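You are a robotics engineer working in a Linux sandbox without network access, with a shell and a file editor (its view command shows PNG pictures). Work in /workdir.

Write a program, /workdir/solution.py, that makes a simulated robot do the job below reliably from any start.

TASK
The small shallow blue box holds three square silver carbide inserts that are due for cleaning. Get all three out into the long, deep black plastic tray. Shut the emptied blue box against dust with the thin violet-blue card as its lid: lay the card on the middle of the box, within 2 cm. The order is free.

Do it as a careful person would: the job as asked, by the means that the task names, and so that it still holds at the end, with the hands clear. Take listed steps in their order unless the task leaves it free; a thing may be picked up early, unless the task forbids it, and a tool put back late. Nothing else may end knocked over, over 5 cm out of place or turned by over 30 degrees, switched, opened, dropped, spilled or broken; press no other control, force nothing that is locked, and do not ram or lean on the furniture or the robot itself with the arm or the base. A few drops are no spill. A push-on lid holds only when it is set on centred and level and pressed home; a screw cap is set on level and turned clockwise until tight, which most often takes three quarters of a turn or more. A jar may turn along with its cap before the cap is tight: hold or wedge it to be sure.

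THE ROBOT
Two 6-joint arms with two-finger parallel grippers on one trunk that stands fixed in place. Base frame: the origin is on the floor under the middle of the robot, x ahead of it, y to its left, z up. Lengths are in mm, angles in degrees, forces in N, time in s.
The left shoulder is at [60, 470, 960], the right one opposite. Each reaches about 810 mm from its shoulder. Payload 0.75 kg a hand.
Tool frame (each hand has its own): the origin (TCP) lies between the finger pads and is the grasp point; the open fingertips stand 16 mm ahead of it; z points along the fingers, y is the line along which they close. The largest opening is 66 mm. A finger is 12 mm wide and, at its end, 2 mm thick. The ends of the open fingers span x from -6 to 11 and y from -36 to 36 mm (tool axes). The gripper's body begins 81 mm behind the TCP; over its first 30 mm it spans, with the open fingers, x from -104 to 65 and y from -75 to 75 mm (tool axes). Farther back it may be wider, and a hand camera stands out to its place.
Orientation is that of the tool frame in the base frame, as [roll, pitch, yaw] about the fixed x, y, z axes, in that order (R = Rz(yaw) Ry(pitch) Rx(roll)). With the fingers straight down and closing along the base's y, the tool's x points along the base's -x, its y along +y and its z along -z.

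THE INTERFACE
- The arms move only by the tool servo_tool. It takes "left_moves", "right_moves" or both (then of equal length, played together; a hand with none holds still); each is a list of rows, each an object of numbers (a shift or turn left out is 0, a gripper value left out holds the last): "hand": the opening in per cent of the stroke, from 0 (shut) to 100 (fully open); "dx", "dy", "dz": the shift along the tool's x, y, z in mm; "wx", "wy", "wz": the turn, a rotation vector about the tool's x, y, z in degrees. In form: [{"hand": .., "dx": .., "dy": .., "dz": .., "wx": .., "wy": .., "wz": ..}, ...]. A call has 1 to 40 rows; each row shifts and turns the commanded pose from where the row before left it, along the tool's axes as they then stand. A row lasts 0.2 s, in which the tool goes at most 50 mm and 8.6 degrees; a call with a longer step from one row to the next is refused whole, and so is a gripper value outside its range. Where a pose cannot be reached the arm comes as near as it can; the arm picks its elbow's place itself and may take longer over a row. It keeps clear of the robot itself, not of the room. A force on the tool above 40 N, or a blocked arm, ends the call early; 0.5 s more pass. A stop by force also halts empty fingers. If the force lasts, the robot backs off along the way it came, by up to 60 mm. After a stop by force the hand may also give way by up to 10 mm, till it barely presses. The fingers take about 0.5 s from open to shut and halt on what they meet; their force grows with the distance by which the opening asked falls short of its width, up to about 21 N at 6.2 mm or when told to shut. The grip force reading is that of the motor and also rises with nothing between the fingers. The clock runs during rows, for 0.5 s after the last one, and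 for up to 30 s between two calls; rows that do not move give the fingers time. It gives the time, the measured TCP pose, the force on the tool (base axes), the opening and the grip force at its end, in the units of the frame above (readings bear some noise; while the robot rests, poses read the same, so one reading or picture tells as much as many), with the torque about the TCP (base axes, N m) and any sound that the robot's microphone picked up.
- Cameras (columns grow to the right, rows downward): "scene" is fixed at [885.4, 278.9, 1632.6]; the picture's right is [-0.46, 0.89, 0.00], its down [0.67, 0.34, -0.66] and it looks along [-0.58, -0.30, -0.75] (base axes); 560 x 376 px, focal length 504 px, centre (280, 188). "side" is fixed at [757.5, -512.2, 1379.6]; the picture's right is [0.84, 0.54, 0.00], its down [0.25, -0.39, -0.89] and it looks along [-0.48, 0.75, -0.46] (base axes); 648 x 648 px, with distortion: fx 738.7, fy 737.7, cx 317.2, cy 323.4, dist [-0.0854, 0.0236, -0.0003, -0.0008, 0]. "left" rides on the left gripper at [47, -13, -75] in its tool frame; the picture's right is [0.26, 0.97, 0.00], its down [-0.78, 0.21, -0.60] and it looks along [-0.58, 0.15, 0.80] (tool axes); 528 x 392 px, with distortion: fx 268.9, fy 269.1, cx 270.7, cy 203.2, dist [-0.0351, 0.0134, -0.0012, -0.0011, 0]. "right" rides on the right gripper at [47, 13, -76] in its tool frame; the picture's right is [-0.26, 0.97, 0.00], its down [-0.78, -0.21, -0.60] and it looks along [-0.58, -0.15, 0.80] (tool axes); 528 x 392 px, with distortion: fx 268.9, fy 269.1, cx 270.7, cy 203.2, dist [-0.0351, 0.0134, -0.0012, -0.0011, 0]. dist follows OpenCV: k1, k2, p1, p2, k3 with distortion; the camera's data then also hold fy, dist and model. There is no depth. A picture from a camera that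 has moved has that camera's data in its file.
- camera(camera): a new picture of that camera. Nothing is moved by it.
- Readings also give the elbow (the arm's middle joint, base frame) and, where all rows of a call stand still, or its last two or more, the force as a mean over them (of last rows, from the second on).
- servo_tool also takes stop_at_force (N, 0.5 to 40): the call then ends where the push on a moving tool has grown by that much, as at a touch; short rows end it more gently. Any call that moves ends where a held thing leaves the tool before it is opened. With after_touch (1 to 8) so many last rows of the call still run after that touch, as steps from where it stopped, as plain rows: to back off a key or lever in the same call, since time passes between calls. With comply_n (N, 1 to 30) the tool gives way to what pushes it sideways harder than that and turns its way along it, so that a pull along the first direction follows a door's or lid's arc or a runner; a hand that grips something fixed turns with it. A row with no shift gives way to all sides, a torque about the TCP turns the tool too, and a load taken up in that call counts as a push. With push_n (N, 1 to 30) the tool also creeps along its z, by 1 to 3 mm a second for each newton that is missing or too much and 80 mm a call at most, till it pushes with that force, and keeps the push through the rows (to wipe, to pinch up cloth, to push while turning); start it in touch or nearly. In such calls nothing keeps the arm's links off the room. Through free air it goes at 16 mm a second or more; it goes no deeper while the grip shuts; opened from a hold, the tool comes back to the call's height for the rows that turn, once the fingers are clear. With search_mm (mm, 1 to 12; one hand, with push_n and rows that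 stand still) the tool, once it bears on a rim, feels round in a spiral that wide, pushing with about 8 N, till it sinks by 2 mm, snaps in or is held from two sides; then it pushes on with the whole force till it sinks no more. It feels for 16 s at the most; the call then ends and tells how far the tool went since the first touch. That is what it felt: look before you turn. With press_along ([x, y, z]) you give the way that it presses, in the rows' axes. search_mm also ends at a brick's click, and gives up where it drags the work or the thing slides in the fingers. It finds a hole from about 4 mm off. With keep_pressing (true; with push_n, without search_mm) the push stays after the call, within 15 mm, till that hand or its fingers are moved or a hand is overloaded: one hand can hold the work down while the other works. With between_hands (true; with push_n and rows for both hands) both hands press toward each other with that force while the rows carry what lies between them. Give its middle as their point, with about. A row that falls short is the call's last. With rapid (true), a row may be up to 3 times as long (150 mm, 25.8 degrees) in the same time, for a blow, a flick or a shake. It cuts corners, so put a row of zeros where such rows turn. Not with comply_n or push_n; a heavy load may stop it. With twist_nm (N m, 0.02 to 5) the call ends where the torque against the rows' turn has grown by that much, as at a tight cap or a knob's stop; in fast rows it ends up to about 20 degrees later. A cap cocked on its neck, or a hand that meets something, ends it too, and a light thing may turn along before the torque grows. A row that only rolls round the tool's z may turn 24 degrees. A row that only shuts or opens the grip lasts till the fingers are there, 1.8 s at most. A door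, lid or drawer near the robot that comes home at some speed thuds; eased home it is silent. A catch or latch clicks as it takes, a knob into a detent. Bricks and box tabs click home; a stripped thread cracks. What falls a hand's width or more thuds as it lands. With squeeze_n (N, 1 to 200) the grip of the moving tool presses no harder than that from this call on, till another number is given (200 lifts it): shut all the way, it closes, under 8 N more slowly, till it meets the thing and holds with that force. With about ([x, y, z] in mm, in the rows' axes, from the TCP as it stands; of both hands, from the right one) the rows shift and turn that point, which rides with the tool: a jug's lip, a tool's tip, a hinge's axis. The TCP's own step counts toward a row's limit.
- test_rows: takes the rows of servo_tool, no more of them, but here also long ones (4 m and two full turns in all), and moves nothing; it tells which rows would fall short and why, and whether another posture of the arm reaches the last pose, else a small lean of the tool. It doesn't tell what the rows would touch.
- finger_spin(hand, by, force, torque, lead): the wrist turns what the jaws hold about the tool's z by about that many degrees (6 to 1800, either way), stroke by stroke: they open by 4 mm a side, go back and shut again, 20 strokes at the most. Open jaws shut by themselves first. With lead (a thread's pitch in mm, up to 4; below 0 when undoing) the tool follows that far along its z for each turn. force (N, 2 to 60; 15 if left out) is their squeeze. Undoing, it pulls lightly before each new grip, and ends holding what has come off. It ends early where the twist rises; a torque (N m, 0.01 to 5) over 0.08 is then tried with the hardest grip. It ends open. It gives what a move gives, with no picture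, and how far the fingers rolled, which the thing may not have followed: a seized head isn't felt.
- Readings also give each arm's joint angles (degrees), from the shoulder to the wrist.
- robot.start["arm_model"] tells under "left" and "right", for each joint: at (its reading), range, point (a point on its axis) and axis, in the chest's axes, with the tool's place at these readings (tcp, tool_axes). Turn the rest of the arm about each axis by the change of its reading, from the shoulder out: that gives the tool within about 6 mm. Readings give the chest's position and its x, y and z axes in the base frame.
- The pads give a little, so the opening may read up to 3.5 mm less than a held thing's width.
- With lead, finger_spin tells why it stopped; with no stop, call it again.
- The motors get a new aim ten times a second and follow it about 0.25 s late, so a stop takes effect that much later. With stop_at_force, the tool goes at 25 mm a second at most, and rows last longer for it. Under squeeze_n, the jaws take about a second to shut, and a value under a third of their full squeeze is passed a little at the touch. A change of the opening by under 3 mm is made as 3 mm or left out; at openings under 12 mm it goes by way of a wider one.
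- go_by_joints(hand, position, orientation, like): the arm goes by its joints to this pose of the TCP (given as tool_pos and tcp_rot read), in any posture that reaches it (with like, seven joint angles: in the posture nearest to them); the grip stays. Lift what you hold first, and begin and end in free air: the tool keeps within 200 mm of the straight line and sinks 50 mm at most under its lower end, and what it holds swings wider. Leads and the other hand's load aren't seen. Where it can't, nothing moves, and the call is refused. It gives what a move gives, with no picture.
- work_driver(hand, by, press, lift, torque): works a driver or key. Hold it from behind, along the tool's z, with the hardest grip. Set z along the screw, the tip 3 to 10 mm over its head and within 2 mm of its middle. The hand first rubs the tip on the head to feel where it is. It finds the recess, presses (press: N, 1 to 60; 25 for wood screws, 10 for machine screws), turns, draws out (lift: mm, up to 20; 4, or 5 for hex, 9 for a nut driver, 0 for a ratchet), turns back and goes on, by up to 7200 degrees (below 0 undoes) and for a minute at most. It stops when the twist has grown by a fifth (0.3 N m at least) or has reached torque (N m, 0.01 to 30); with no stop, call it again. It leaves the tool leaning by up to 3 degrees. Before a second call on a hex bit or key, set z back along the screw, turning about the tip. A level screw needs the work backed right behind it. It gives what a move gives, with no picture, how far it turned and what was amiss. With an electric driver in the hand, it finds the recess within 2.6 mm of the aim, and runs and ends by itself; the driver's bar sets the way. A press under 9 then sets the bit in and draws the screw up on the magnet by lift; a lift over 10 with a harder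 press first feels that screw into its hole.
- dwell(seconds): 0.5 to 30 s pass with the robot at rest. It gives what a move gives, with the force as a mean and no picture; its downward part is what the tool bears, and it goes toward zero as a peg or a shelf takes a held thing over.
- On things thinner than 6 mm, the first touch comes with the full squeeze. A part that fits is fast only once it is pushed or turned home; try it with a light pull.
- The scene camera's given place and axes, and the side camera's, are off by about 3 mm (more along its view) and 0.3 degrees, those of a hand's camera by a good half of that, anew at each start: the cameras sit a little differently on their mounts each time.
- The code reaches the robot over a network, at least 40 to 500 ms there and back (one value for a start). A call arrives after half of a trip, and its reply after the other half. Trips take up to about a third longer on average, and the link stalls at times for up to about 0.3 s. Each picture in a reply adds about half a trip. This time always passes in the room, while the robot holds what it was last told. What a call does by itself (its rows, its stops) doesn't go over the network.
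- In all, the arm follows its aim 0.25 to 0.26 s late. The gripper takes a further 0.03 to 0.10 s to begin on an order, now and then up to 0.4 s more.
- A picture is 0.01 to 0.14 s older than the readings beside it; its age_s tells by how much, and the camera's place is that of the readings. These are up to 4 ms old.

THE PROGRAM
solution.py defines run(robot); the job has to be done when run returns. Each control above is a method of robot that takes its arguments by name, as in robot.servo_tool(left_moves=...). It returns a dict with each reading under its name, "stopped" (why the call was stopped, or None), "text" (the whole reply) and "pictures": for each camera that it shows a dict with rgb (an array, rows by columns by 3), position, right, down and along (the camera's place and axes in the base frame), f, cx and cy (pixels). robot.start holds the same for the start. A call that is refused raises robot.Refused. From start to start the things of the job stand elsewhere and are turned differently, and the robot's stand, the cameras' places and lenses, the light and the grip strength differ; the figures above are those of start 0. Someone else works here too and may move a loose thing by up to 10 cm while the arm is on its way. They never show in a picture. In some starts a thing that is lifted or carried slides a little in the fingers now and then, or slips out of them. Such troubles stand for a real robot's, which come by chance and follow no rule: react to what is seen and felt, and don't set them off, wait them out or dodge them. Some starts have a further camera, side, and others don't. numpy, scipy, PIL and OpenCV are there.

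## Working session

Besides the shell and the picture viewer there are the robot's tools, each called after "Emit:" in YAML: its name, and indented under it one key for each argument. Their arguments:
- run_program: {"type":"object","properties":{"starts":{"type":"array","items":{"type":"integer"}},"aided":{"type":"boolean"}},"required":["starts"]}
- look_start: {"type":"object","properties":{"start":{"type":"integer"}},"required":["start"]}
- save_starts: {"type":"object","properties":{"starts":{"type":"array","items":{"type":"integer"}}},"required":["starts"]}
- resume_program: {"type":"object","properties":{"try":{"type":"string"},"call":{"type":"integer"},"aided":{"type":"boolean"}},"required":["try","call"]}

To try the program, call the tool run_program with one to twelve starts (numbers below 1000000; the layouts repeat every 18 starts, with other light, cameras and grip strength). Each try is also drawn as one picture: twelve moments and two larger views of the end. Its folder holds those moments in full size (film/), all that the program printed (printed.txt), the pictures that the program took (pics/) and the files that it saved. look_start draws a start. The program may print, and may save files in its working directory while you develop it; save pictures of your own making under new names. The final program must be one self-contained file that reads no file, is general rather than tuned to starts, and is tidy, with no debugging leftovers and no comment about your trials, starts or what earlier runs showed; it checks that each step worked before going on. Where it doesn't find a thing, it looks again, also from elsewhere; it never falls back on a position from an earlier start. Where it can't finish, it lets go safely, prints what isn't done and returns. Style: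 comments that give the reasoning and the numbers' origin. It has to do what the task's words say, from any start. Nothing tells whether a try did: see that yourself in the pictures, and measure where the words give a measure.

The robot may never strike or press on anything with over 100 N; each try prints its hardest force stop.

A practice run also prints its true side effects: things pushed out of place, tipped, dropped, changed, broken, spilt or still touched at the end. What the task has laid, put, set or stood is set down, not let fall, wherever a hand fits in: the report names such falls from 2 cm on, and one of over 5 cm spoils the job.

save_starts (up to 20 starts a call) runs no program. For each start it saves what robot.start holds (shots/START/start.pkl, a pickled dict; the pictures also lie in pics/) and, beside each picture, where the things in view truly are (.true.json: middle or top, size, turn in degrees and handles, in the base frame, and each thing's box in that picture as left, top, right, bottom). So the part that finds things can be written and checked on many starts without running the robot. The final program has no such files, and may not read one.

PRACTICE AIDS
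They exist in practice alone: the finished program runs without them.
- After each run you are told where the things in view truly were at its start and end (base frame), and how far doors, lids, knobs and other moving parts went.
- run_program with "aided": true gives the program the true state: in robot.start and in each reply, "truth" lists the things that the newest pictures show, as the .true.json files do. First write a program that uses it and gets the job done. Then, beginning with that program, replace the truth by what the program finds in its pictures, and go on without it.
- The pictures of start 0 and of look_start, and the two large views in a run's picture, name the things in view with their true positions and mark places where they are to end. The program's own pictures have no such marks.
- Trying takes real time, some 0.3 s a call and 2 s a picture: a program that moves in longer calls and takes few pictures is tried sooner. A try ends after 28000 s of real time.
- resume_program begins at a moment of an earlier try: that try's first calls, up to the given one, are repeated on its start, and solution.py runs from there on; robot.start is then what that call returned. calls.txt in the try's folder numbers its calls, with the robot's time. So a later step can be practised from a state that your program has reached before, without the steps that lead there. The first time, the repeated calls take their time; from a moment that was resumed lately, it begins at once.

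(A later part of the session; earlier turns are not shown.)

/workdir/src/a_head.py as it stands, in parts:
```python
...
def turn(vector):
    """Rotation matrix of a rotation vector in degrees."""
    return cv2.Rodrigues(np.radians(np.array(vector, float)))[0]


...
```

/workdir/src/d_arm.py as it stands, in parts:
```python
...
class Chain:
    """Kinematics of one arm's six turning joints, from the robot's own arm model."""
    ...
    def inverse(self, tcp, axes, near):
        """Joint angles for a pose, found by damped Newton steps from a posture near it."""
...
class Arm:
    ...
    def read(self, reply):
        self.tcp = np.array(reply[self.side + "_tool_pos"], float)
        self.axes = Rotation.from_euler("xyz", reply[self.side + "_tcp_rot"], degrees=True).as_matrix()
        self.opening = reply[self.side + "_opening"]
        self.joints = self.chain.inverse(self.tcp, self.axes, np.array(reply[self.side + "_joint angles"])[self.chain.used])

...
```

View /workdir/pics/a.png

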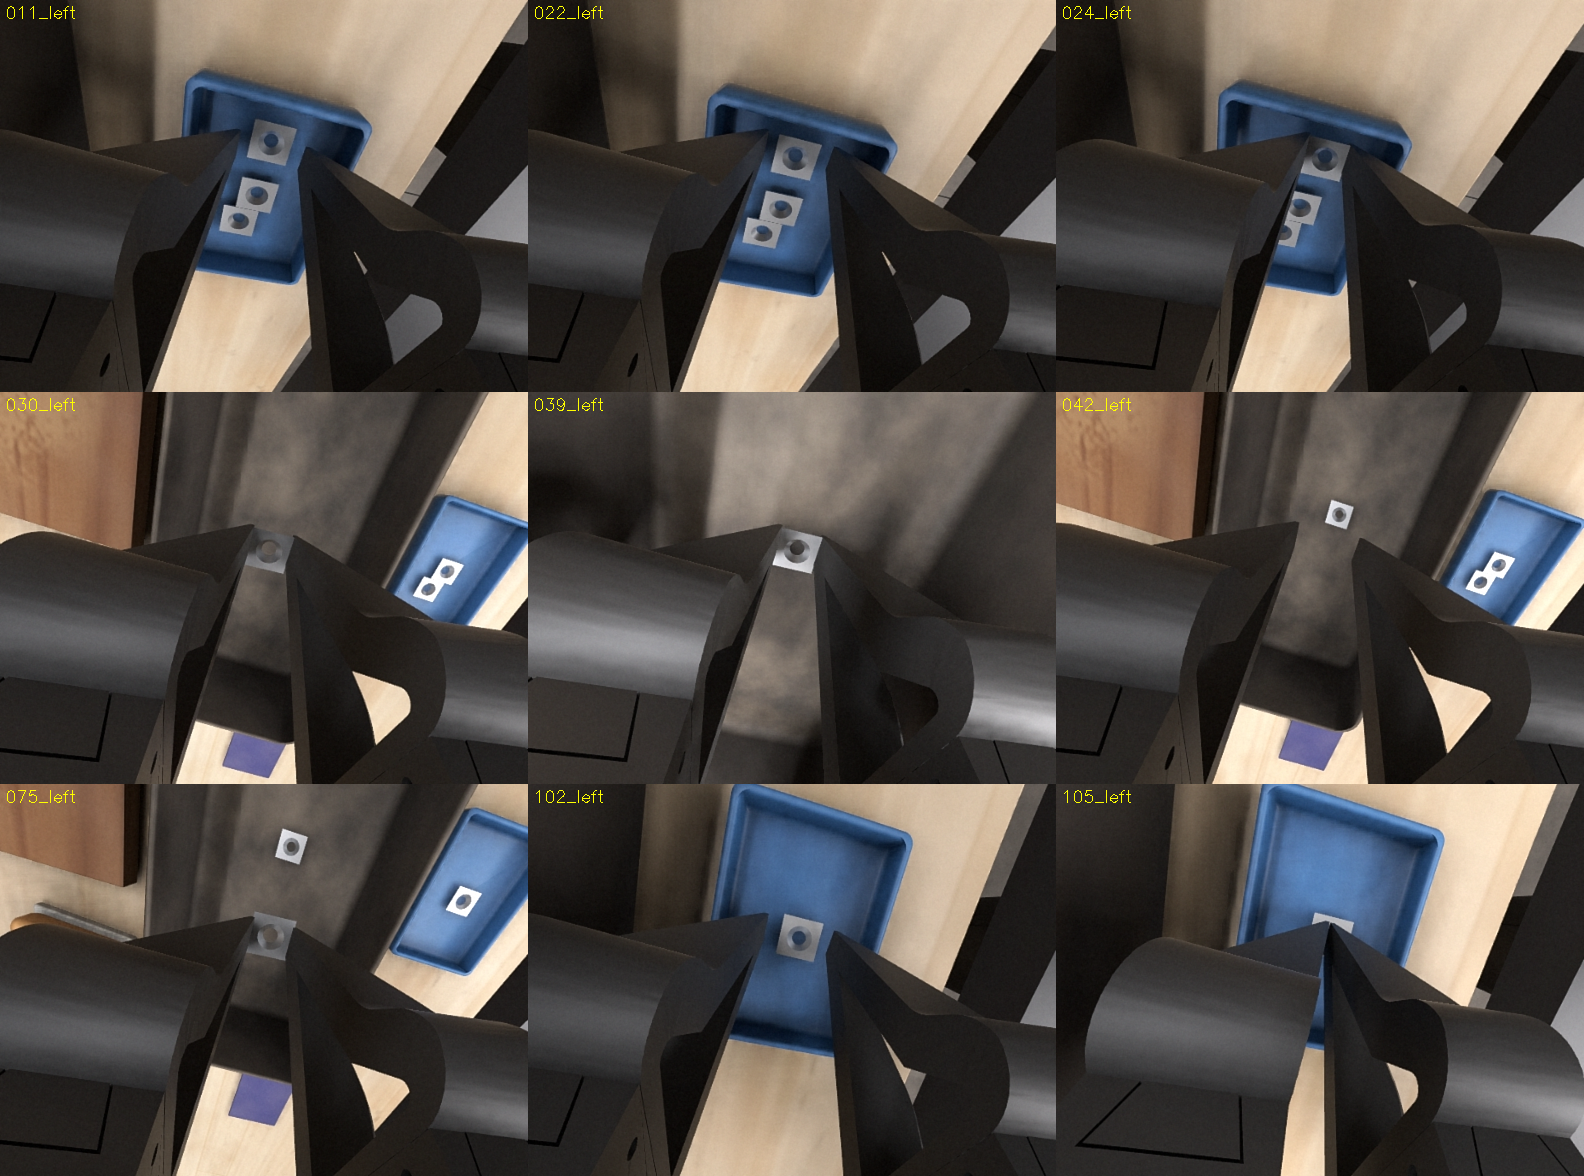

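```bash
cd /workdir; cat > dev/tl.py <<'E'
import pickle,sys
exec(''.join(open('src/'+f).read() for f in ('a_head.py','b_vision.py','c_finger.py','d_arm.py')))
np.set_printoptions(suppress=True,linewidth=220,precision=2)
log=pickle.load(open(sys.argv[1]+'/log.pkl','rb')); side=sys.argv[2]
sel=set()
for a in sys.argv[3:]:
    lo,_,hi=a.partition('-'); sel|=set(range(int(lo),int(hi or lo)+1))
st=log[0][2]; K=Chain(st,side); rpy=lambda v:Rotation.from_euler('xyz',v,degrees=True).as_matrix()
cp=np.array(st[side+'_tool_pos']); cR=rpy(st[side+'_tcp_rot'])
for i,(n,a,r) in enumerate(log):
    if n!='servo' or side+'_moves' not in a[1]: continue
    for row in a[0]:
        cp=cp+cR@np.array([row.get(k,0) for k in('dx','dy','dz')]); cR=cR@turn([row.get(k,0) for k in('wx','wy','wz')])
    q=np.array(r[side+'_joint angles'])[K.used]; p=np.array(r[side+'_tool_pos']); R=rpy(r[side+'_tcp_rot'])
    if r['stopped']: cp,cR=p,R
    if i not in sel: continue
    qm=K.inverse(p,R,q); qc=K.inverse(cp,cR,q)
    print(i,len(a[0]),p,'q',qm[[1,2,4]],'lag',qc-qm,'F',np.round(r.get(side+'_mean force',r[side+'_ft_force']),1),r[side+'_opening'],r[side+'_grip_force'],r['stopped'] or '')
E
python3 dev/tl.py runs/005_start1 left 12-33 47-66 76-87
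```

```text
12 5 [340.3  12.6 907.9] q [39.95 58.6  81.14] lag [ 0.26  0.4  -0.58  0.1   0.46  0.37] F [-11.6  18.4  -2.6] 24.1 0.0 
13 3 [339.2  11.9 908.8] q [40.04 58.28 81.51] lag [ 0.22  0.44 -0.58  0.4   0.39  0.22] F [-12.4  19.7  -2.9] 24.1 0.0 
14 3 [338.4  10.9 908.9] q [40.13 58.09 81.59] lag [ 0.12  0.43 -0.55  0.47  0.43 -0.02] F [-8.5 14.4 -1.4] 24.1 0.1 
16 3 [338.1   9.2 903.2] q [40.69 58.19 80.95] lag [ 0.08  0.18  0.32  0.25 -0.2  -0.06] F [-2.7  4.8  3.1] 24.1 0.1 
17 3 [338.1   9.1 903.1] q [40.65 58.29 80.81] lag [ 0.09  0.31  0.44  0.2  -0.38 -0.05] F [-7.2 11.6  3.3] 24.1 0.2 
19 4 [337.9   8.2 903.4] q [40.68 58.18 80.75] lag [ 0.01  0.28  0.55  0.23 -0.32 -0.14] F [-2.9  4.8  5.7] 14.3 8.6 
21 6 [337.7   8.6 929.2] q [39.92 54.58 85.26] lag [ 0.06 -2.23 -0.29  0.16  0.02  0.01] F [ 1.9 -2.3 -7.7] 14.3 8.6 
23 5 [337.4   7.6 985.1] q [39.44 44.78 94.68] lag [-0.09  0.47 -0.7   0.28  0.53  0.26] F [-13.2  19.8  -6.8] 14.3 8.5 
24 7 [459.   35.4 984.9] q [43.68 38.02 86.01] lag [ 0.04  0.06  0.02 -0.   -0.36 -0.09] F [-18.5  18.6  -5.9] 14.3 9.1 
26 9 [460.6  33.5 912. ] q [50.63 38.34 84.59] lag [ 0.19 -0.26  0.58 -0.11 -0.23 -0.12] F [-17.4  18.4  -3.2] 14.3 8.7 
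27 3 [457.4  36.5 909.9] q [50.67 38.58 85.61] lag [ 0.14 -2.76  1.28  0.01 -0.56 -0.01] F [ 6.  -5.7 -3.1] 14.3 9.0 
28 3 [457.9  36.2 910.6] q [50.5  38.77 85.3 ] lag [ 0.15 -2.86  1.38  0.01 -0.92  0.  ] F [ 5.9 -5.7 -3.9] 14.3 8.5 
29 3 [458.1  35.9 904.5] q [50.62 39.71 84.23] lag [ 0.14 -2.99  1.63  0.02 -1.03 -0.12] F [ 24.1 -24.4   1.6] 14.3 9.1 
30 3 [458.1  35.9 904. ] q [50.43 40.18 83.82] lag [ 0.14 -2.79  1.53  0.03 -0.99 -0.13] F [ 24.  -24.4   2.4] 14.3 8.8 
31 3 [458.  36. 904.] q [50.19 40.64 83.45] lag [ 0.14 -2.53  1.42  0.03 -0.99 -0.14] F [ 23.5 -23.8   3.3] 14.3 9.1 
33 4 [458.1  36.  904.3] q [50.21 40.54 83.53] lag [ 0.14 -2.56  1.52  0.03 -1.06 -0.14] F [ 22.3 -22.6   2.9] 22.4 0.1 
47 5 [347.3  54.7 907.8] q [27.84 80.58 64.36] lag [ 0.22  0.34  0.32  0.19 -0.35 -0.15] F [ 1.6 -1.2  5.5] 24.1 0.0 
48 3 [348.8  52.2 912.7] q [27.33 80.59 63.65] lag [ 0.2  -1.6  -0.59  0.05  0.3  -0.15] F [ 7.9 -9.1 -2.9] 24.1 0.0 
49 3 [349.   53.9 911. ] q [27.63 80.36 64.28] lag [ 0.14  0.49 -0.46  0.04  0.28  0.19] F [-9.2 10.7 -0.7] 24.1 0.1 
50 3 [348.9  53.7 911. ] q [27.63 80.35 64.26] lag [ 0.36  0.53 -0.45  0.06  0.3   0.06] F [-7.5 10.2 -0.2] 24.1 0.0 
51 3 [348.7  53.4 910.9] q [27.66 80.33 64.25] lag [ 0.35  0.54 -0.42  0.07  0.31  0.01] F [-5.6  7.9  1. ] 24.1 0.1 
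53 3 [348.7  52.2 904.9] q [28.12 80.78 63.18] lag [ 0.25  0.65 -0.05  0.15  0.02 -0.3 ] F [ 1.2 -0.6  5.4] 24.1 0.1 
54 3 [348.8  51.7 904.6] q [28.09 80.91 62.85] lag [ 0.24  0.81 -0.    0.1   0.04 -0.31] F [ 2.  -1.3  7.9] 24.1 0.3 
56 4 [347.8  51.2 904.2] q [28.2  80.8  63.04] lag [ 0.13  0.7   0.11  0.07 -0.15 -0.12] F [-6.2  8.2  4.3] 14.3 8.7 
58 6 [348.   52.3 928.3] q [26.73 78.38 67.01] lag [ 0.14 -1.81 -0.59  0.22  0.26 -0.07] F [ 1.3 -0.2 -8.5] 14.3 8.9 
60 5 [346.5  52.7 985.3] q [24.28 71.31 76.28] lag [ 0.02 -1.35 -1.23  0.3   0.57 -0.21] F [ 1.5 -0.9 -8.1] 13.9 8.9 
61 6 [456.7  64.  986.7] q [42.85 38.52 92.  ] lag [ 0.02  0.42 -0.53 -0.4   0.13 -0.17] F [-18.4  17.   -7.4] 13.9 8.5 
63 9 [459.8  63.5 913.4] q [49.88 39.19 90.33] lag [-0.    0.07 -0.05 -0.16 -0.22  0.1 ] F [-20.6  19.1  -3.3] 13.9 8.2 
64 3 [461.5  61.5 910.7] q [50.22 39.07 89.61] lag [-0.05 -0.28  1.54 -0.09 -0.95 -0.02] F [ 0.7 -0.7  5.2] 13.9 9.0 
66 4 [461.9  62.2 906.8] q [50.62 39.05 89.59] lag [ 0.   -0.68  1.55 -0.02 -0.93  0.04] F [-10.8  10.    0.3] 22.1 0.1 
76 4 [347.8  36.8 914.2] q [25.2  85.96 53.77] lag [ 0.32  0.43  0.2  -0.07 -0.29  0.15] F [ 2.1 -1.2  5.8] 24.1 0.1 
77 3 [347.4  39.4 911.2] q [25.23 86.33 53.81] lag [-0.05  0.47 -0.06  0.19  0.57 -0.06] F [ 1.  -1.4  3.2] 24.1 0.1 
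79 3 [349.7  38.5 911.5] q [25.22 86.43 53.06] lag [ 0.04  0.49 -0.16  0.11  0.1   0.33] F [-1.6  2.3  3.1] 24.1 0.0 
80 3 [346.   38.2 910.8] q [25.34 86.25 53.86] lag [ 0.13  0.37 -0.12  0.11  0.17  0.22] F [-3.9  4.9  1.2] 24.1 0.0 
81 3 [347.5  39.1 910.2] q [25.42 86.24 53.84] lag [ 0.01  0.29  0.13  0.03 -0.46  0.21] F [-5.1  5.2  2.4] 24.1 0.0 
82 3 [348.1  39.2 910.6] q [25.33 86.32 53.65] lag [ 0.04 -1.92  0.11  0.07 -0.44  0.04] F [ 6.  -7.3 -4. ] 24.1 0.0 
84 3 [349.2  37.4 910.5] q [25.3  86.58 52.66] lag [ 0.03 -1.34  0.48  0.02 -0.55  0.01] F [  9.6 -11.9  -0. ] 24.1 0.1 
86 4 [349.9  38.4 909.7] q [25.21 86.86 52.32] lag [ 0.04 -1.25  0.2   0.34 -0.21  0.06] F [ 8.1 -9.1 -1.4] 0.3 0.1 
```

```bash
cd /workdir && cat build.sh && cat src/a_head.py src/b_vision.py
```

```text
#!/bin/bash
cd /workdir; cat src/a_head.py src/b_vision.py src/c_finger.py src/d_arm.py "$@" > solution.py; python3 -m py_compile solution.py; date
"""Move three carbide inserts from the blue box into the black tray, then shut the box with the card.

Units are mm, degrees, N and s; places are in the base frame unless a comment says otherwise.
"""
import cv2
import numpy as np
from scipy.spatial.transform import Rotation

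UP = np.array([0.0, 0.0, 1.0])


class Trouble(Exception):
    """A step that didn't work."""


class Stopped(Trouble):
    """A move that the robot ended early."""


# ---------------------------------------------------------------- geometry

def turn(vector):
    """Rotation matrix of a rotation vector in degrees."""
    return cv2.Rodrigues(np.radians(np.array(vector, float)))[0]


def turn_of(matrix):
    """Rotation vector, in degrees, of a rotation matrix."""
    return Rotation.from_matrix(matrix).as_rotvec(degrees=True)


def heading(yaw):
    """Level unit vector at this angle from the base's x."""
    return np.array([np.cos(np.radians(yaw)), np.sin(np.radians(yaw)), 0.0])


def wrap(angle, period):
    """The angle brought into +-period/2."""
    return (angle + period / 2) % period - period / 2


def rounded_outline(length, width, radius, z):
    """Points round a rectangle with rounded corners, its length along x."""
    points = []
    for start, sx, sy in ((0, 1, 1), (90, -1, 1), (180, -1, -1), (270, 1, -1)):
        corner = np.array([sx * (length / 2 - radius), sy * (width / 2 - radius), z])
        points += [corner + radius * heading(start + a) for a in (0, 30, 60, 90)]
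    return np.array(points)


# ---------------------------------------------------------------- the things

class Kind:
    """Outer measures of a thing, and the convex hull that gives its outline in a picture."""

    def __init__(self, name, length, width, height, corner):
        self.name, self.length, self.width, self.height, self.corner = name, length, width, height, corner
        self.hull = np.vstack([rounded_outline(length, width, corner, z) for z in (0.0, height)])


# Catalogue measures of the things, with corner radii read off close-up pictures.
BOX = Kind("box", 85.0, 60.0, 16.0, 4.0)
TRAY = Kind("tray", 250.0, 108.0, 69.0, 16.0)
CARD = Kind("card", 96.0, 54.0, 4.0, 0.5)
INSERT = Kind("insert", 15.0, 15.0, 2.4, 0.1)
BOX_FLOOR = 4.0
BENCH_Z = 880.0


class Thing:
    """A thing standing level: the middle of its underside and the heading of its length."""

    def __init__(self, kind, foot, yaw, score=0.0):
        self.kind, self.foot, self.yaw, self.score = kind, np.array(foot, float), float(yaw), score

    def to_base(self, points):
        return np.asarray(points, float) @ turn(UP * self.yaw).T + self.foot

    def to_own(self, points):
        return (np.asarray(points, float) - self.foot) @ turn(UP * self.yaw)

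    def outside(self, points):
        """Level distance from the thing's outline; below 0 within it."""
        k = self.kind
        beyond = np.abs(self.to_own(points)[..., :2]) - [k.length / 2 - k.corner, k.width / 2 - k.corner]
        return np.linalg.norm(np.maximum(beyond, 0), axis=-1) + np.minimum(beyond.max(-1), 0) - k.corner

    def __repr__(self):
        return "%s at (%.1f, %.1f, %.1f), turned %.1f" % (self.kind.name, *self.foot, self.yaw)


# ---------------------------------------------------------------- seeing

class View:
    """A picture with its camera. `hidden` marks the pixels that the robot itself covers."""

    def __init__(self, picture):
        self.rgb = np.ascontiguousarray(picture["rgb"], np.uint8)
        self.position = np.array(picture["position"], float)
        axes = np.column_stack([picture["right"], picture["down"], picture["along"]])
        self.axes = Rotation.from_matrix(axes).as_matrix()
        self.focal = np.array([picture["f"], picture.get("fy", picture["f"])], float)
        self.centre = np.array([picture["cx"], picture["cy"]], float)
        self.dist = np.array(picture.get("dist", np.zeros(5)), float)
        self.smooth = cv2.GaussianBlur(self.rgb.astype(np.float32), (0, 0), 0.7)
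        self.hidden = np.zeros(self.rgb.shape[:2], np.uint8)

    def project(self, points):
        local = (np.asarray(points, float) - self.position) @ self.axes
        depth = np.maximum(local[..., 2], 1.0)
        x, y = local[..., 0] / depth, local[..., 1] / depth
        # The lens polynomial holds only within the picture, whose corners lie at r^2 = 1.7 at most.
        r2 = np.minimum(x * x + y * y, 2.0)
        k1, k2, p1, p2, k3 = self.dist
        gain = 1 + r2 * (k1 + r2 * (k2 + r2 * k3))
        xy = np.clip(x * y, -1, 1)
        u = x * gain + 2 * p1 * xy + p2 * (r2 + 2 * np.minimum(x * x, r2))
        v = y * gain + 2 * p2 * xy + p1 * (r2 + 2 * np.minimum(y * y, r2))
        return np.stack([u, v], -1) * self.focal + self.centre

    def hide(self, points, margin):
        """Mark the convex hull of these points, grown by a margin in pixels, as covered."""
        hull = cv2.convexHull(np.clip(self.project(points), -9000, 9000).astype(np.int32))
        cv2.fillConvexPoly(self.hidden, hull, 1)
        cv2.polylines(self.hidden, [hull], True, 1, 2 * margin + 1)

    def evidence(self, kind):
        """For each pixel: 1 has the thing's colour, below 0 has not, 0 may be something in front of it."""
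        hue, saturation, value = cv2.split(cv2.cvtColor(self.smooth, cv2.COLOR_RGB2HSV))
        # Under the room's lights the box has a hue of 212 to 217 degrees and the card of 236 to 261;
        # the tray and the robot stay under 110 of 255 in brightness, the bench over 200.
        blue = (hue > 195) & (hue < 226) & (saturation > 0.27) & (value > 35)
        violet = (hue > 228) & (hue < 285) & (saturation > 0.13) & (value > 70)
        dark = (value < 125) & ~blue & ~violet
        if kind is TRAY:
            votes = np.where(dark & (saturation < 0.42), 1.0, -1.0)
        elif kind is INSERT:
            votes = np.where((saturation < 0.22) & (value > 110), 1.0, -1.0)
        else:
            # Filling each patch's hull counts the inserts as part of the box. Weak votes against
            # keep a dark thing on the bright bench from passing for a hidden box or card.
            votes = np.where(dark, 0.0, -0.3)
            patches = cv2.morphologyEx((blue if kind is BOX else violet).astype(np.uint8), cv2.MORPH_OPEN, np.ones((3, 3)))
            for contour in cv2.findContours(patches, cv2.RETR_EXTERNAL, cv2.CHAIN_APPROX_SIMPLE)[0]:
                cv2.fillConvexPoly(votes, cv2.convexHull(contour), 1.0)
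        return (votes * (self.hidden == 0)).astype(np.float32)

    def contrast(self, kind):
        """A grey picture in which the thing is bright against whatever may lie round it."""
        red, green, blue = cv2.split(self.smooth)
        if kind is TRAY:
            return -red
        return red if kind is INSERT else blue - red


def sample(image, pixels):
    """Values of an image at an array (rows, columns, 2) of pixel places; 0 outside it."""
    return cv2.remap(image, pixels.astype(np.float32), None, cv2.INTER_LINEAR)


def level_grid(middle, reach, step, z):
    """Points of a level square grid round a middle; x grows with the column and y with the row."""
    ticks = np.arange(-reach, reach + step / 2, step)
    x, y = np.meshgrid(middle[0] + ticks, middle[1] + ticks)
    return np.stack([x, y, np.full_like(x, z)], -1)


def stencil(kind, yaw, step, band):
    """Weights that compare the mean over a thing's footprint with the mean over a band round it."""
    reach = np.ceil((np.hypot(kind.length, kind.width) / 2 + band) / step) * step
    distance = Thing(kind, np.zeros(3), yaw).outside(level_grid((0, 0), reach, step, 0.0))
    inner = np.clip(0.5 - distance / step, 0, 1)
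    ring = np.clip(0.5 + (band - distance) / step, 0, 1) - inner
    return (inner / inner.sum() - ring / ring.sum()).astype(np.float32) / 2


def locate(views, kind, middle, reach, z):
    """Where a thing standing at height z fits the pictures best; its score is 1 for a perfect fit.

    A spot lies under the thing only if both its foot and its top fall within the thing's outline,
    so the lesser vote of the two levels gives the footprint without any smear from perspective.
    """
    step = kind.width / 30
    grid = level_grid(middle, reach + kind.length / 2, step, z)
    votes = []
    for view in views:
        evidence = view.evidence(kind)
        votes.append(np.minimum(*(sample(evidence, view.project(grid + UP * h)) for h in (0, kind.height))))
    votes = np.clip(np.sum(votes, 0), -1, 1)

    def best_at(yaw):
        scores = cv2.filter2D(votes, -1, stencil(kind, yaw, step, 5 * step), borderType=cv2.BORDER_CONSTANT)
        _, score, _, (column, row) = cv2.minMaxLoc(scores)
        return Thing(kind, grid[row, column], yaw, score)

    rough = max(map(best_at, range(0, 180, 10)), key=lambda thing: thing.score)
    return max(map(best_at, rough.yaw + np.arange(-6, 7, 1.5)), key=lambda thing: thing.score)


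def find_edges(image, pixels, normals, reach):
    """From each pixel, the steepest fall of the image along its normal: its place and its height."""
    offsets = np.arange(-reach, reach + 0.01, 0.25)
    line = pixels[:, None] + normals[:, None] * offsets[None, :, None]
    fall = sample(image, line - normals[:, None]) - sample(image, line + normals[:, None])
    peak = fall.max(1)
    # The centroid of the peak's upper part places the edge to about a tenth of a pixel.
    weight = np.maximum(fall - 0.6 * peak[:, None], 0) * (np.abs(offsets - offsets[fall.argmax(1), None]) < 2)
    shift = (weight * offsets).sum(1) / np.maximum(weight.sum(1), 1e-6)
    return pixels + normals * shift[:, None], peak


def fit_edges(project, start, spread, guess, edges, normals):
    """Parameters that bring projected points onto their edges, held to `start` within `spread`."""
    x = guess.copy()
    misfit = lambda values: ((project(values) - edges) * normals).sum(1)
    for _ in range(5):
        error = misfit(x)
        slope = np.column_stack([(misfit(x + d) - error) / 0.01 for d in 0.01 * np.eye(len(x))])
        # Cauchy weights drop false edges. Neighbouring points share their errors, so each is
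        # trusted to a pixel only.
        weight = 1 / (1 + (error / max(0.4, 1.5 * np.median(np.abs(error)))) ** 2)
        normal = slope.T @ (slope * weight[:, None]) + np.diag(spread ** -2.0)
        x -= np.linalg.solve(normal, slope.T @ (weight * error) + (x - start) / spread ** 2)
    return x, np.abs(misfit(x))


def outline_points(view, corners):
    """Points about 3 px apart along the outline of a convex body, with outward normals in the picture."""
    pixels = view.project(corners)
    ring = cv2.convexHull(pixels.astype(np.float32), returnPoints=False).ravel()
    points, normals = [], []
    for a, b in zip(ring, np.roll(ring, -1)):
        along = pixels[b] - pixels[a]
        length = np.linalg.norm(along)
        count = min(int(length / 3), 150) if length > 8 else 0
        for share in np.linspace(0, 1, count + 2)[1:-1]:
            points.append(corners[a] + share * (corners[b] - corners[a]))
            normals.append([along[1] / length, -along[0] / length])
    return np.reshape(points, (-1, 3)), np.reshape(normals, (-1, 2))


def refine(view, thing, pivot, height_spread, tilt_spread, reaches=(10, 6, 3, 2)):
    """Fit a thing's outline to its edges in one picture.

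    The thing stands level, so any tilt that the fit needs is an error in the hand's read
    orientation. Returns the thing, whose score is the share of its outline that was found, and
    the turn about the pivot that puts the view right.
    """
    image = view.contrast(thing.kind)
    free = (view.hidden == 0).astype(np.float32)
    start = np.r_[thing.foot, thing.yaw, 0, 0]
    spread = np.array([50, 50, height_spread, 30, tilt_spread, tilt_spread], float)

    def as_seen(x, own):
        return (Thing(thing.kind, x[:3], x[3]).to_base(own) - pivot) @ turn([x[4], x[5], 0]) + pivot

    x, share = start.copy(), 0.0
    for reach in reaches:
        points, normals = outline_points(view, as_seen(x, thing.kind.hull))
        if len(points) < 12:
            return Thing(thing.kind, thing.foot, thing.yaw), np.eye(3)
        own = Thing(thing.kind, x[:3], x[3]).to_own((points - pivot) @ turn([x[4], x[5], 0]).T + pivot)
        edges, height = find_edges(image, view.project(points), normals, reach)
        clear = sample(free, edges[:, None] + normals[:, None] * [[-3], [3]]).min(1) > 0.99
        use = clear & (height > 12)
        if use.sum() < 12:
            return Thing(thing.kind, thing.foot, thing.yaw), np.eye(3)
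        x, error = fit_edges(lambda v: view.project(as_seen(v, own[use])), start, spread, x, edges[use], normals[use])
        share = (error < 1.0).sum() / len(points)
    return Thing(thing.kind, x[:3], x[3], share), turn([x[4], x[5], 0])


def find_inserts(view, middle, reach, z, most):
    """Up to `most` inserts lying at height z round a middle, the clearest first."""
    step = 0.5
    grid = level_grid(middle, reach, step, z)
    votes = sample(view.evidence(INSERT), view.project(grid + UP * INSERT.height))
    stencils = {yaw: stencil(INSERT, yaw, step, 2.0) for yaw in range(0, 90, 6)}
    found = []
    while len(found) < most:
        best = Thing(INSERT, middle, 0)
        for yaw, weights in stencils.items():
            _, score, _, (column, row) = cv2.minMaxLoc(cv2.filter2D(votes, -1, weights, borderType=cv2.BORDER_CONSTANT))
            if score > best.score:
                best = Thing(INSERT, grid[row, column], yaw, score)
        if best.score < 0.4:
            break
        # Inserts may touch: blanking this one lets its neighbour stand out.
        votes[best.outside(grid) < 0.5] = -1
        insert, _ = refine(view, best, view.position, 0.01, 0.01, (3, 2))
        if insert.score > 0.4:
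            found.append(insert)
    return found
```

```bash
cd /workdir && cat src/c_finger.py src/d_arm.py
```

```text
# ---------------------------------------------------------------- the gripper

# Three edges of a fingertip that the hand camera sees against the work, triangulated from its
# pictures at several openings. Tool frame, with y counted outward from half the opening.
TIP_EDGES = np.array([[[7.8, 0.0, 16.0], [-2.0, 0.0, 16.0]],
                      [[-2.0, 0.0, 16.0], [-12.8, 3.0, -14.0]],
                      [[13.8, 15.2, -14.0], [7.8, 2.05, 16.0]]])
# The finger's corners at its tip, its knee and its root, in the same frame.
FINGER = np.array([[[7.8, 0, 16], [-2, 0, 16], [-2, 2, 16], [7.8, 2, 16]],
                   [[17, 4, -28], [-18, 4, -28], [-18, 21, -28], [17, 21, -28]],
                   [[27, 4, -52], [-27, 4, -52], [-27, 27, -52], [27, 27, -52]]], float)


# The middle between the two fingertips' ends: the point by which the hand is steered.
TIP = np.array([2.9, 0.0, 16.0])
TIP_HALF_WIDTH = 4.9
STROKE = 66.0
# Lowest corners of the gripper's rail and of the housings before and behind it, within the given
# envelope (x from -104 to 65, y within 75, from 81 behind the TCP).
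BODY = np.array([[x, side * y, z] for side in (-1, 1) for x, y, z in
                 ((25, 75, -78), (-25, 75, -78), (30, 50, -78), (-30, 50, -78),
                  (65, 25, -75), (45, 25, -68), (-104, 22, -81), (-65, 22, -81))], float)


def on_finger(points, opening, side):
    """Tool-frame places of finger points, for the finger on the tool's +y (side 1) or -y (side -1)."""
    return (points + [0, opening / 2, 0]) * [1, side, 1]


def gripper_points(opening):
    """Points on the gripper's surface, from TIP along the tool's axes, close enough to check clearances."""
    rings = [FINGER[0] + share * (FINGER[1] - FINGER[0]) for share in (0, 0.05, 0.15, 0.27, 0.4, 0.6, 0.8)]
    rings += [FINGER[1] + share * (FINGER[2] - FINGER[1]) for share in (0, 0.25, 0.5, 0.75, 1)]
    rings += [FINGER[2] - [0, 0, back] for back in (8, 16)]
    rings = np.array(rings)
    finger = np.vstack([rings, (rings + np.roll(rings, 1, axis=1)) / 2]).reshape(-1, 3)
    return np.vstack([on_finger(finger, opening, -1), on_finger(finger, opening, 1), BODY]) - TIP


def tip_edge_points(opening):
    """Points along the tip edges of both fingers, each with a second one a little farther along."""
    shares = np.linspace(0.12, 0.88, 10)[:, None]
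    points, ahead = [], []
    for side in (-1, 1):
        for a, b in on_finger(TIP_EDGES, opening, side):
            points.append(a + shares * (b - a))
            ahead.append(points[-1] + 0.01 * side * (b - a))
    return np.vstack(points), np.vstack(ahead)


def calibrate(view, opening):
    """Shift and turn a view, given in the tool frame, till the fingertips lie on their edges.

    Returns the share of edge points that fit, on the finger where it is lower.
    """
    image = -view.smooth.max(2)
    points, ahead = tip_edge_points(opening)
    along = view.project(ahead) - view.project(points)
    normals = along[:, ::-1] * [-1, 1] / np.linalg.norm(along, axis=1, keepdims=True)
    # The mount is known to about 2 mm, which is 6 px: first find the best shift within 15 px.
    shifts = level_grid((0, 0), 15, 1, 0).reshape(-1, 1, 3)[..., :2]
    pixels = view.project(points) + shifts
    fall = sample(image, pixels - 2 * normals) - sample(image, pixels + 2 * normals)
    shift = shifts[np.clip(fall, -50, 50).sum(1).argmax()]
    moved = lambda x, p: (p - view.position - x[:3]) @ turn(x[3:]) + view.position
    x = np.zeros(6)
    for reach in (6, 3, 2):
        edges, height = find_edges(image, view.project(moved(x, points)) + shift, normals, reach)
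        use, shift = height > 15, 0
        if use.sum() < 20:
            return 0.0
        x, error = fit_edges(lambda v: view.project(moved(v, points[use])), np.zeros(6),
                             np.array([4, 4, 4, 0.2, 0.2, 0.2]), x, edges[use], normals[use])
    view.position, view.axes = view.position + x[:3], turn(x[3:]) @ view.axes
    use[use] = error < 0.7
    return use.reshape(2, -1).mean(1).min()


# ---------------------------------------------------------------- the arms

class Pose:
    """The place of TIP, the heading of the tool's x, and a level rotation vector that tilts the hand."""

    def __init__(self, tip, yaw, tilt=(0, 0, 0)):
        self.tip, self.yaw, self.tilt = np.array(tip, float), float(yaw), np.array(tilt, float)
        self.axes = turn(self.tilt) @ np.column_stack([heading(yaw), heading(yaw - 90), -UP])

    @classmethod
    def of(cls, tip, axes):
        axis = np.cross(-UP, axes[:, 2])
        tilt = axis / max(np.linalg.norm(axis), 1e-9) * np.degrees(np.arccos(np.clip(-axes[2, 2], -1, 1)))
        x = turn(-tilt) @ axes[:, 0]
        return cls(tip, np.degrees(np.arctan2(x[1], x[0])), tilt)

    def shifted(self, by):
        return Pose(self.tip + by, self.yaw, self.tilt)

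    def at_height(self, z):
        return self.shifted(UP * (z - self.tip[2]))


class Chain:
    """Kinematics of one arm's six turning joints, from the robot's own arm model."""

    def __init__(self, start, side):
        model = start["arm_model"][side]
        chest, frame = np.array(start["chest position"]), np.array(start["chest axes"])
        self.used = [i for i, (low, high) in enumerate(model["range"]) if high > low]
        self.rest = np.array(model["at"])[self.used]
        self.range = np.array(model["range"])[self.used]
        self.points = np.array(model["point"])[self.used] @ frame + chest
        self.hinges = np.array(model["axis"])[self.used] @ frame
        self.tcp = np.array(model["tcp"]) @ frame + chest
        self.axes = Rotation.from_matrix((np.array(model["tool_axes"]) @ frame).T).as_matrix()
        shoulder, elbow, wrist = self.points[[1, 2, 4]]
        self.shoulder, self.hand_length = shoulder, np.linalg.norm(self.tcp - wrist)
        self.stretch = np.linalg.norm(elbow - shoulder) + np.linalg.norm(wrist - elbow)

    def forward(self, joints):
        """The TCP's place and axes, and each joint's point and axis."""
        rotation, shift, points, hinges = np.eye(3), np.zeros(3), [], []
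        for point, hinge, angle in zip(self.points, self.hinges, joints - self.rest):
            points.append(rotation @ point + shift)
            hinges.append(rotation @ hinge)
            step = turn(hinge * angle)
            shift, rotation = shift + rotation @ (point - step @ point), rotation @ step
        return rotation @ self.tcp + shift, rotation @ self.axes, np.array(points), np.array(hinges)

    def inverse(self, tcp, axes, near):
        """Joint angles for a pose, found by damped Newton steps from a posture near it."""
        joints = np.array(near, float)
        for _ in range(50):
            place, rotation, points, hinges = self.forward(joints)
            error = np.r_[tcp - place, turn_of(axes @ rotation.T)]
            if np.abs(error).max() < 0.005:
                break
            slope = np.vstack([np.radians(np.cross(hinges, place - points)).T, hinges.T])
            step = np.linalg.solve(slope.T @ slope + 1e-3 * np.eye(6), slope.T @ error)
            joints += step * min(1.0, 15 / max(np.abs(step).max(), 1e-9))
        return joints


class Arm:
    """One arm, steered in joint space so that each joint's friction can be made up for."""

    # Friction holds a joint short of its aim. These are the leads that it needs going up and going
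    # down, measured with slow sweeps; each free move improves them.
    LEAD_UP = (0.15, 0.5, 0.1, 0.15, 0.25, 0.15)
    LEAD_DOWN = (-0.12, -1.8, -0.3, -0.05, -0.25, -0.25)
    # Errors that shift the fingertips by under 0.4 mm aren't worth a new aim.
    SMALL = np.array([0.04, 0.08, 0.06, 0.12, 0.1, 0.3])

    def __init__(self, robot, side):
        self.robot, self.side = robot, side
        self.chain = Chain(robot.start, side)
        self.lead = np.array([self.LEAD_DOWN, self.LEAD_UP])
        self.skew = np.eye(3)       # turns the read orientation into the true one
        self.mounts = []            # (weight, place, axes) of the camera in the tool frame
        self.read(robot.start)
        self.aim = self.joints.copy()
        self.home = self.pose()

    def read(self, reply):
        self.tcp = np.array(reply[self.side + "_tool_pos"], float)
        self.axes = Rotation.from_euler("xyz", reply[self.side + "_tcp_rot"], degrees=True).as_matrix()
        self.opening = reply[self.side + "_opening"]
        self.joints = self.chain.inverse(self.tcp, self.axes, np.array(reply[self.side + "_joint angles"])[self.chain.used])

    def pose(self):
        axes = self.skew @ self.axes
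        return Pose.of(self.tcp + axes @ TIP, axes)

    def bearing(self, point):
        return np.degrees(np.arctan2(*(point - self.chain.shoulder)[1::-1]))

    def twist(self, pose):
        """About the angle that the last joint needs: 0 with the tool's x toward the shoulder."""
        return wrap(pose.yaw - 180 - self.bearing(pose.tip), 360)

    def spare(self, pose):
        """How much farther the wrist could go with the elbow still bent by 26 degrees."""
        wrist = pose.tip - pose.axes @ TIP - self.chain.hand_length * self.skew.T @ pose.axes[:, 2]
        return self.chain.stretch * np.cos(np.radians(13)) - np.linalg.norm(wrist - self.chain.shoulder)

    def leaned(self, pose):
        """The pose, with the fingers pointing outward as much as is needed to reach it."""
        outward = heading(self.bearing(pose.tip) - 90)
        for extra in range(60):
            tried = Pose(pose.tip, pose.yaw, pose.tilt + extra * outward)
            if self.spare(tried) >= 0:
                return tried
        raise Trouble("the %s arm can't reach (%.0f, %.0f, %.0f)" % (self.side, *pose.tip))

    def joints_for(self, pose, near):
        return self.chain.inverse(pose.tip - pose.axes @ TIP, self.skew.T @ pose.axes, near)

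    def send(self, aims, rest=0, opening=None, **options):
        """Play joint aims as rows of servo_tool, then stand still for `rest` rows."""
        rows = []
        tcp, axes = self.chain.forward(self.aim)[:2]
        for aim in aims:
            next_tcp, next_axes = self.chain.forward(aim)[:2]
            rotation = turn_of(axes.T @ next_axes)
            # A change of lead can make a step longer than a row may be (50 mm, 8.6 degrees).
            parts = int(max(np.linalg.norm(next_tcp - tcp) / 48, np.linalg.norm(rotation) / 8.4)) + 1
            for part in range(parts):
                shift = (axes @ turn(rotation * part / parts)).T @ (next_tcp - tcp) / parts
                rows.append(dict(zip(("dx", "dy", "dz", "wx", "wy", "wz"), map(float, np.r_[shift, rotation / parts]))))
            tcp, axes, self.aim = next_tcp, next_axes, aim
        rows += [{"dx": 0.0} for _ in range(rest)]
        if opening is not None:
            rows[0]["hand"] = float(np.clip(100 * opening / STROKE, 0, 100))
        for first in range(0, len(rows), 40):
            reply = self.robot.servo_tool(**{self.side + "_moves": rows[first:first + 40]}, **options)
            self.read(reply)
            if reply["stopped"]:
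                self.aim = self.joints.copy()
                raise Stopped(reply["stopped"])

    def drive(self, pose, speed=150.0, opening=None, learn=True):
        """One straight move, at `speed` mm/s."""
        start = self.pose()
        # Turning by way of the last joint's middle keeps it off its stops.
        swing = self.twist(pose) - self.twist(start) + self.bearing(pose.tip) - self.bearing(start.tip)
        count = 1 + int(max(np.linalg.norm(pose.tip - start.tip) / (0.2 * speed),
                            (abs(swing) + np.linalg.norm(pose.tilt - start.tilt)) / 7))
        before, wanted, aim, aims = self.joints, self.joints, self.aim, []
        expected, way = self.joints.copy(), np.zeros(6, int)
        for share in np.arange(1, count + 1) / count:
            wanted = self.joints_for(Pose(start.tip + share * (pose.tip - start.tip), start.yaw + share * swing,
                                          start.tilt + share * (pose.tilt - start.tilt)), wanted)
            moves = np.abs(wanted - expected) > self.SMALL
            way[moves] = np.sign(wanted - expected)[moves]
            expected[moves] = wanted[moves]
            aim = np.where(moves, wanted + np.where(way > 0, self.lead[1], self.lead[0]), aim)
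            aims.append(aim)
        self.send(aims, 2, opening)
        if learn:
            for joint in np.flatnonzero(way):
                self.lead[int(way[joint] > 0), joint] += 0.5 * np.clip(expected[joint] - self.joints[joint], -1, 1)

    def go(self, pose, within=4.0, speed=150.0, opening=None):
        """Move through free air till the readings put the tip this near the pose (twice that in height)."""
        pose = self.leaned(pose)
        for _ in range(6):
            self.drive(pose, speed, opening)
            error = self.pose().tip - pose.tip
            if np.linalg.norm(error * [1, 1, 0.5]) < within:
                break

    def grip(self, opening, **options):
        self.send([], 4, opening, **options)

    def touch(self, floor, deepest):
        """Go down from near `floor` until the tip stays behind its aim. False if it never does."""
        pose = self.pose()
        offset = self.aim - self.joints
        for z in np.arange(min(floor - 2, pose.tip[2] - 4), floor - deepest, -2.0):
            self.send([self.joints_for(pose.at_height(z), self.joints) + offset], 2)
            if self.pose().tip[2] - z > 3.0:
                return True
        return False

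    def look(self, empty=True):
        """A picture from the hand camera, placed by the calibrated mount and the known skew."""
        view = View(self.robot.camera(camera=self.side)["pictures"][self.side])
        view.position, view.axes = self.axes.T @ (view.position - self.tcp), self.axes.T @ view.axes
        if empty and self.opening > 20:
            share = calibrate(view, self.opening)
            if share > 0.5:
                # A wide opening measures the camera's distance best.
                self.mounts.append(((share * self.opening) ** 2, view.position, view.axes))
        if self.mounts:
            weights, places, axes = zip(*self.mounts)
            view.position = np.average(places, 0, weights)
            view.axes = Rotation.from_matrix(axes).mean(weights).as_matrix()
        for side in (-1, 1):
            finger = on_finger(FINGER, self.opening, side)
            view.hide(finger[:2].reshape(-1, 3), 1)
            view.hide(finger[1:].reshape(-1, 3), 2)
        axes = self.skew @ self.axes
        view.position, view.axes = self.tcp + axes @ view.position, axes @ view.axes
        return view

    def level_by(self, view, thing, height_spread=8.0, tilt_spread=3.0):
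        """Fit a thing in this arm's view, and take from it the hand's true tilt."""
        fitted, correction = refine(view, thing, self.tcp, height_spread, tilt_spread)
        if fitted.score < 0.35:
            return None
        self.skew = correction @ self.skew
        view.position, view.axes = self.tcp + correction @ (view.position - self.tcp), correction @ view.axes
        return fitted

    def hide_in(self, view):
        """Mark this arm as covering part of a fixed camera's picture."""
        points = self.chain.forward(self.joints)[2]
        cube = np.array(np.meshgrid(*[(-1, 1)] * 3)).reshape(3, -1).T
        for a, b in ((points[0] - 60 * UP, points[2]), (points[2], points[4]), (points[4], points[5])):
            for share in np.linspace(0, 1, 8):
                centre = a + share * (b - a)
                if (centre - view.position) @ view.axes[:, 2] > 80:
                    view.hide(centre + 45 * cube, 2)
        gripper = np.vstack([gripper_points(self.opening) + TIP, BODY - 40 * UP])
        view.hide(self.tcp + gripper @ (self.skew @ self.axes).T, 4)
```

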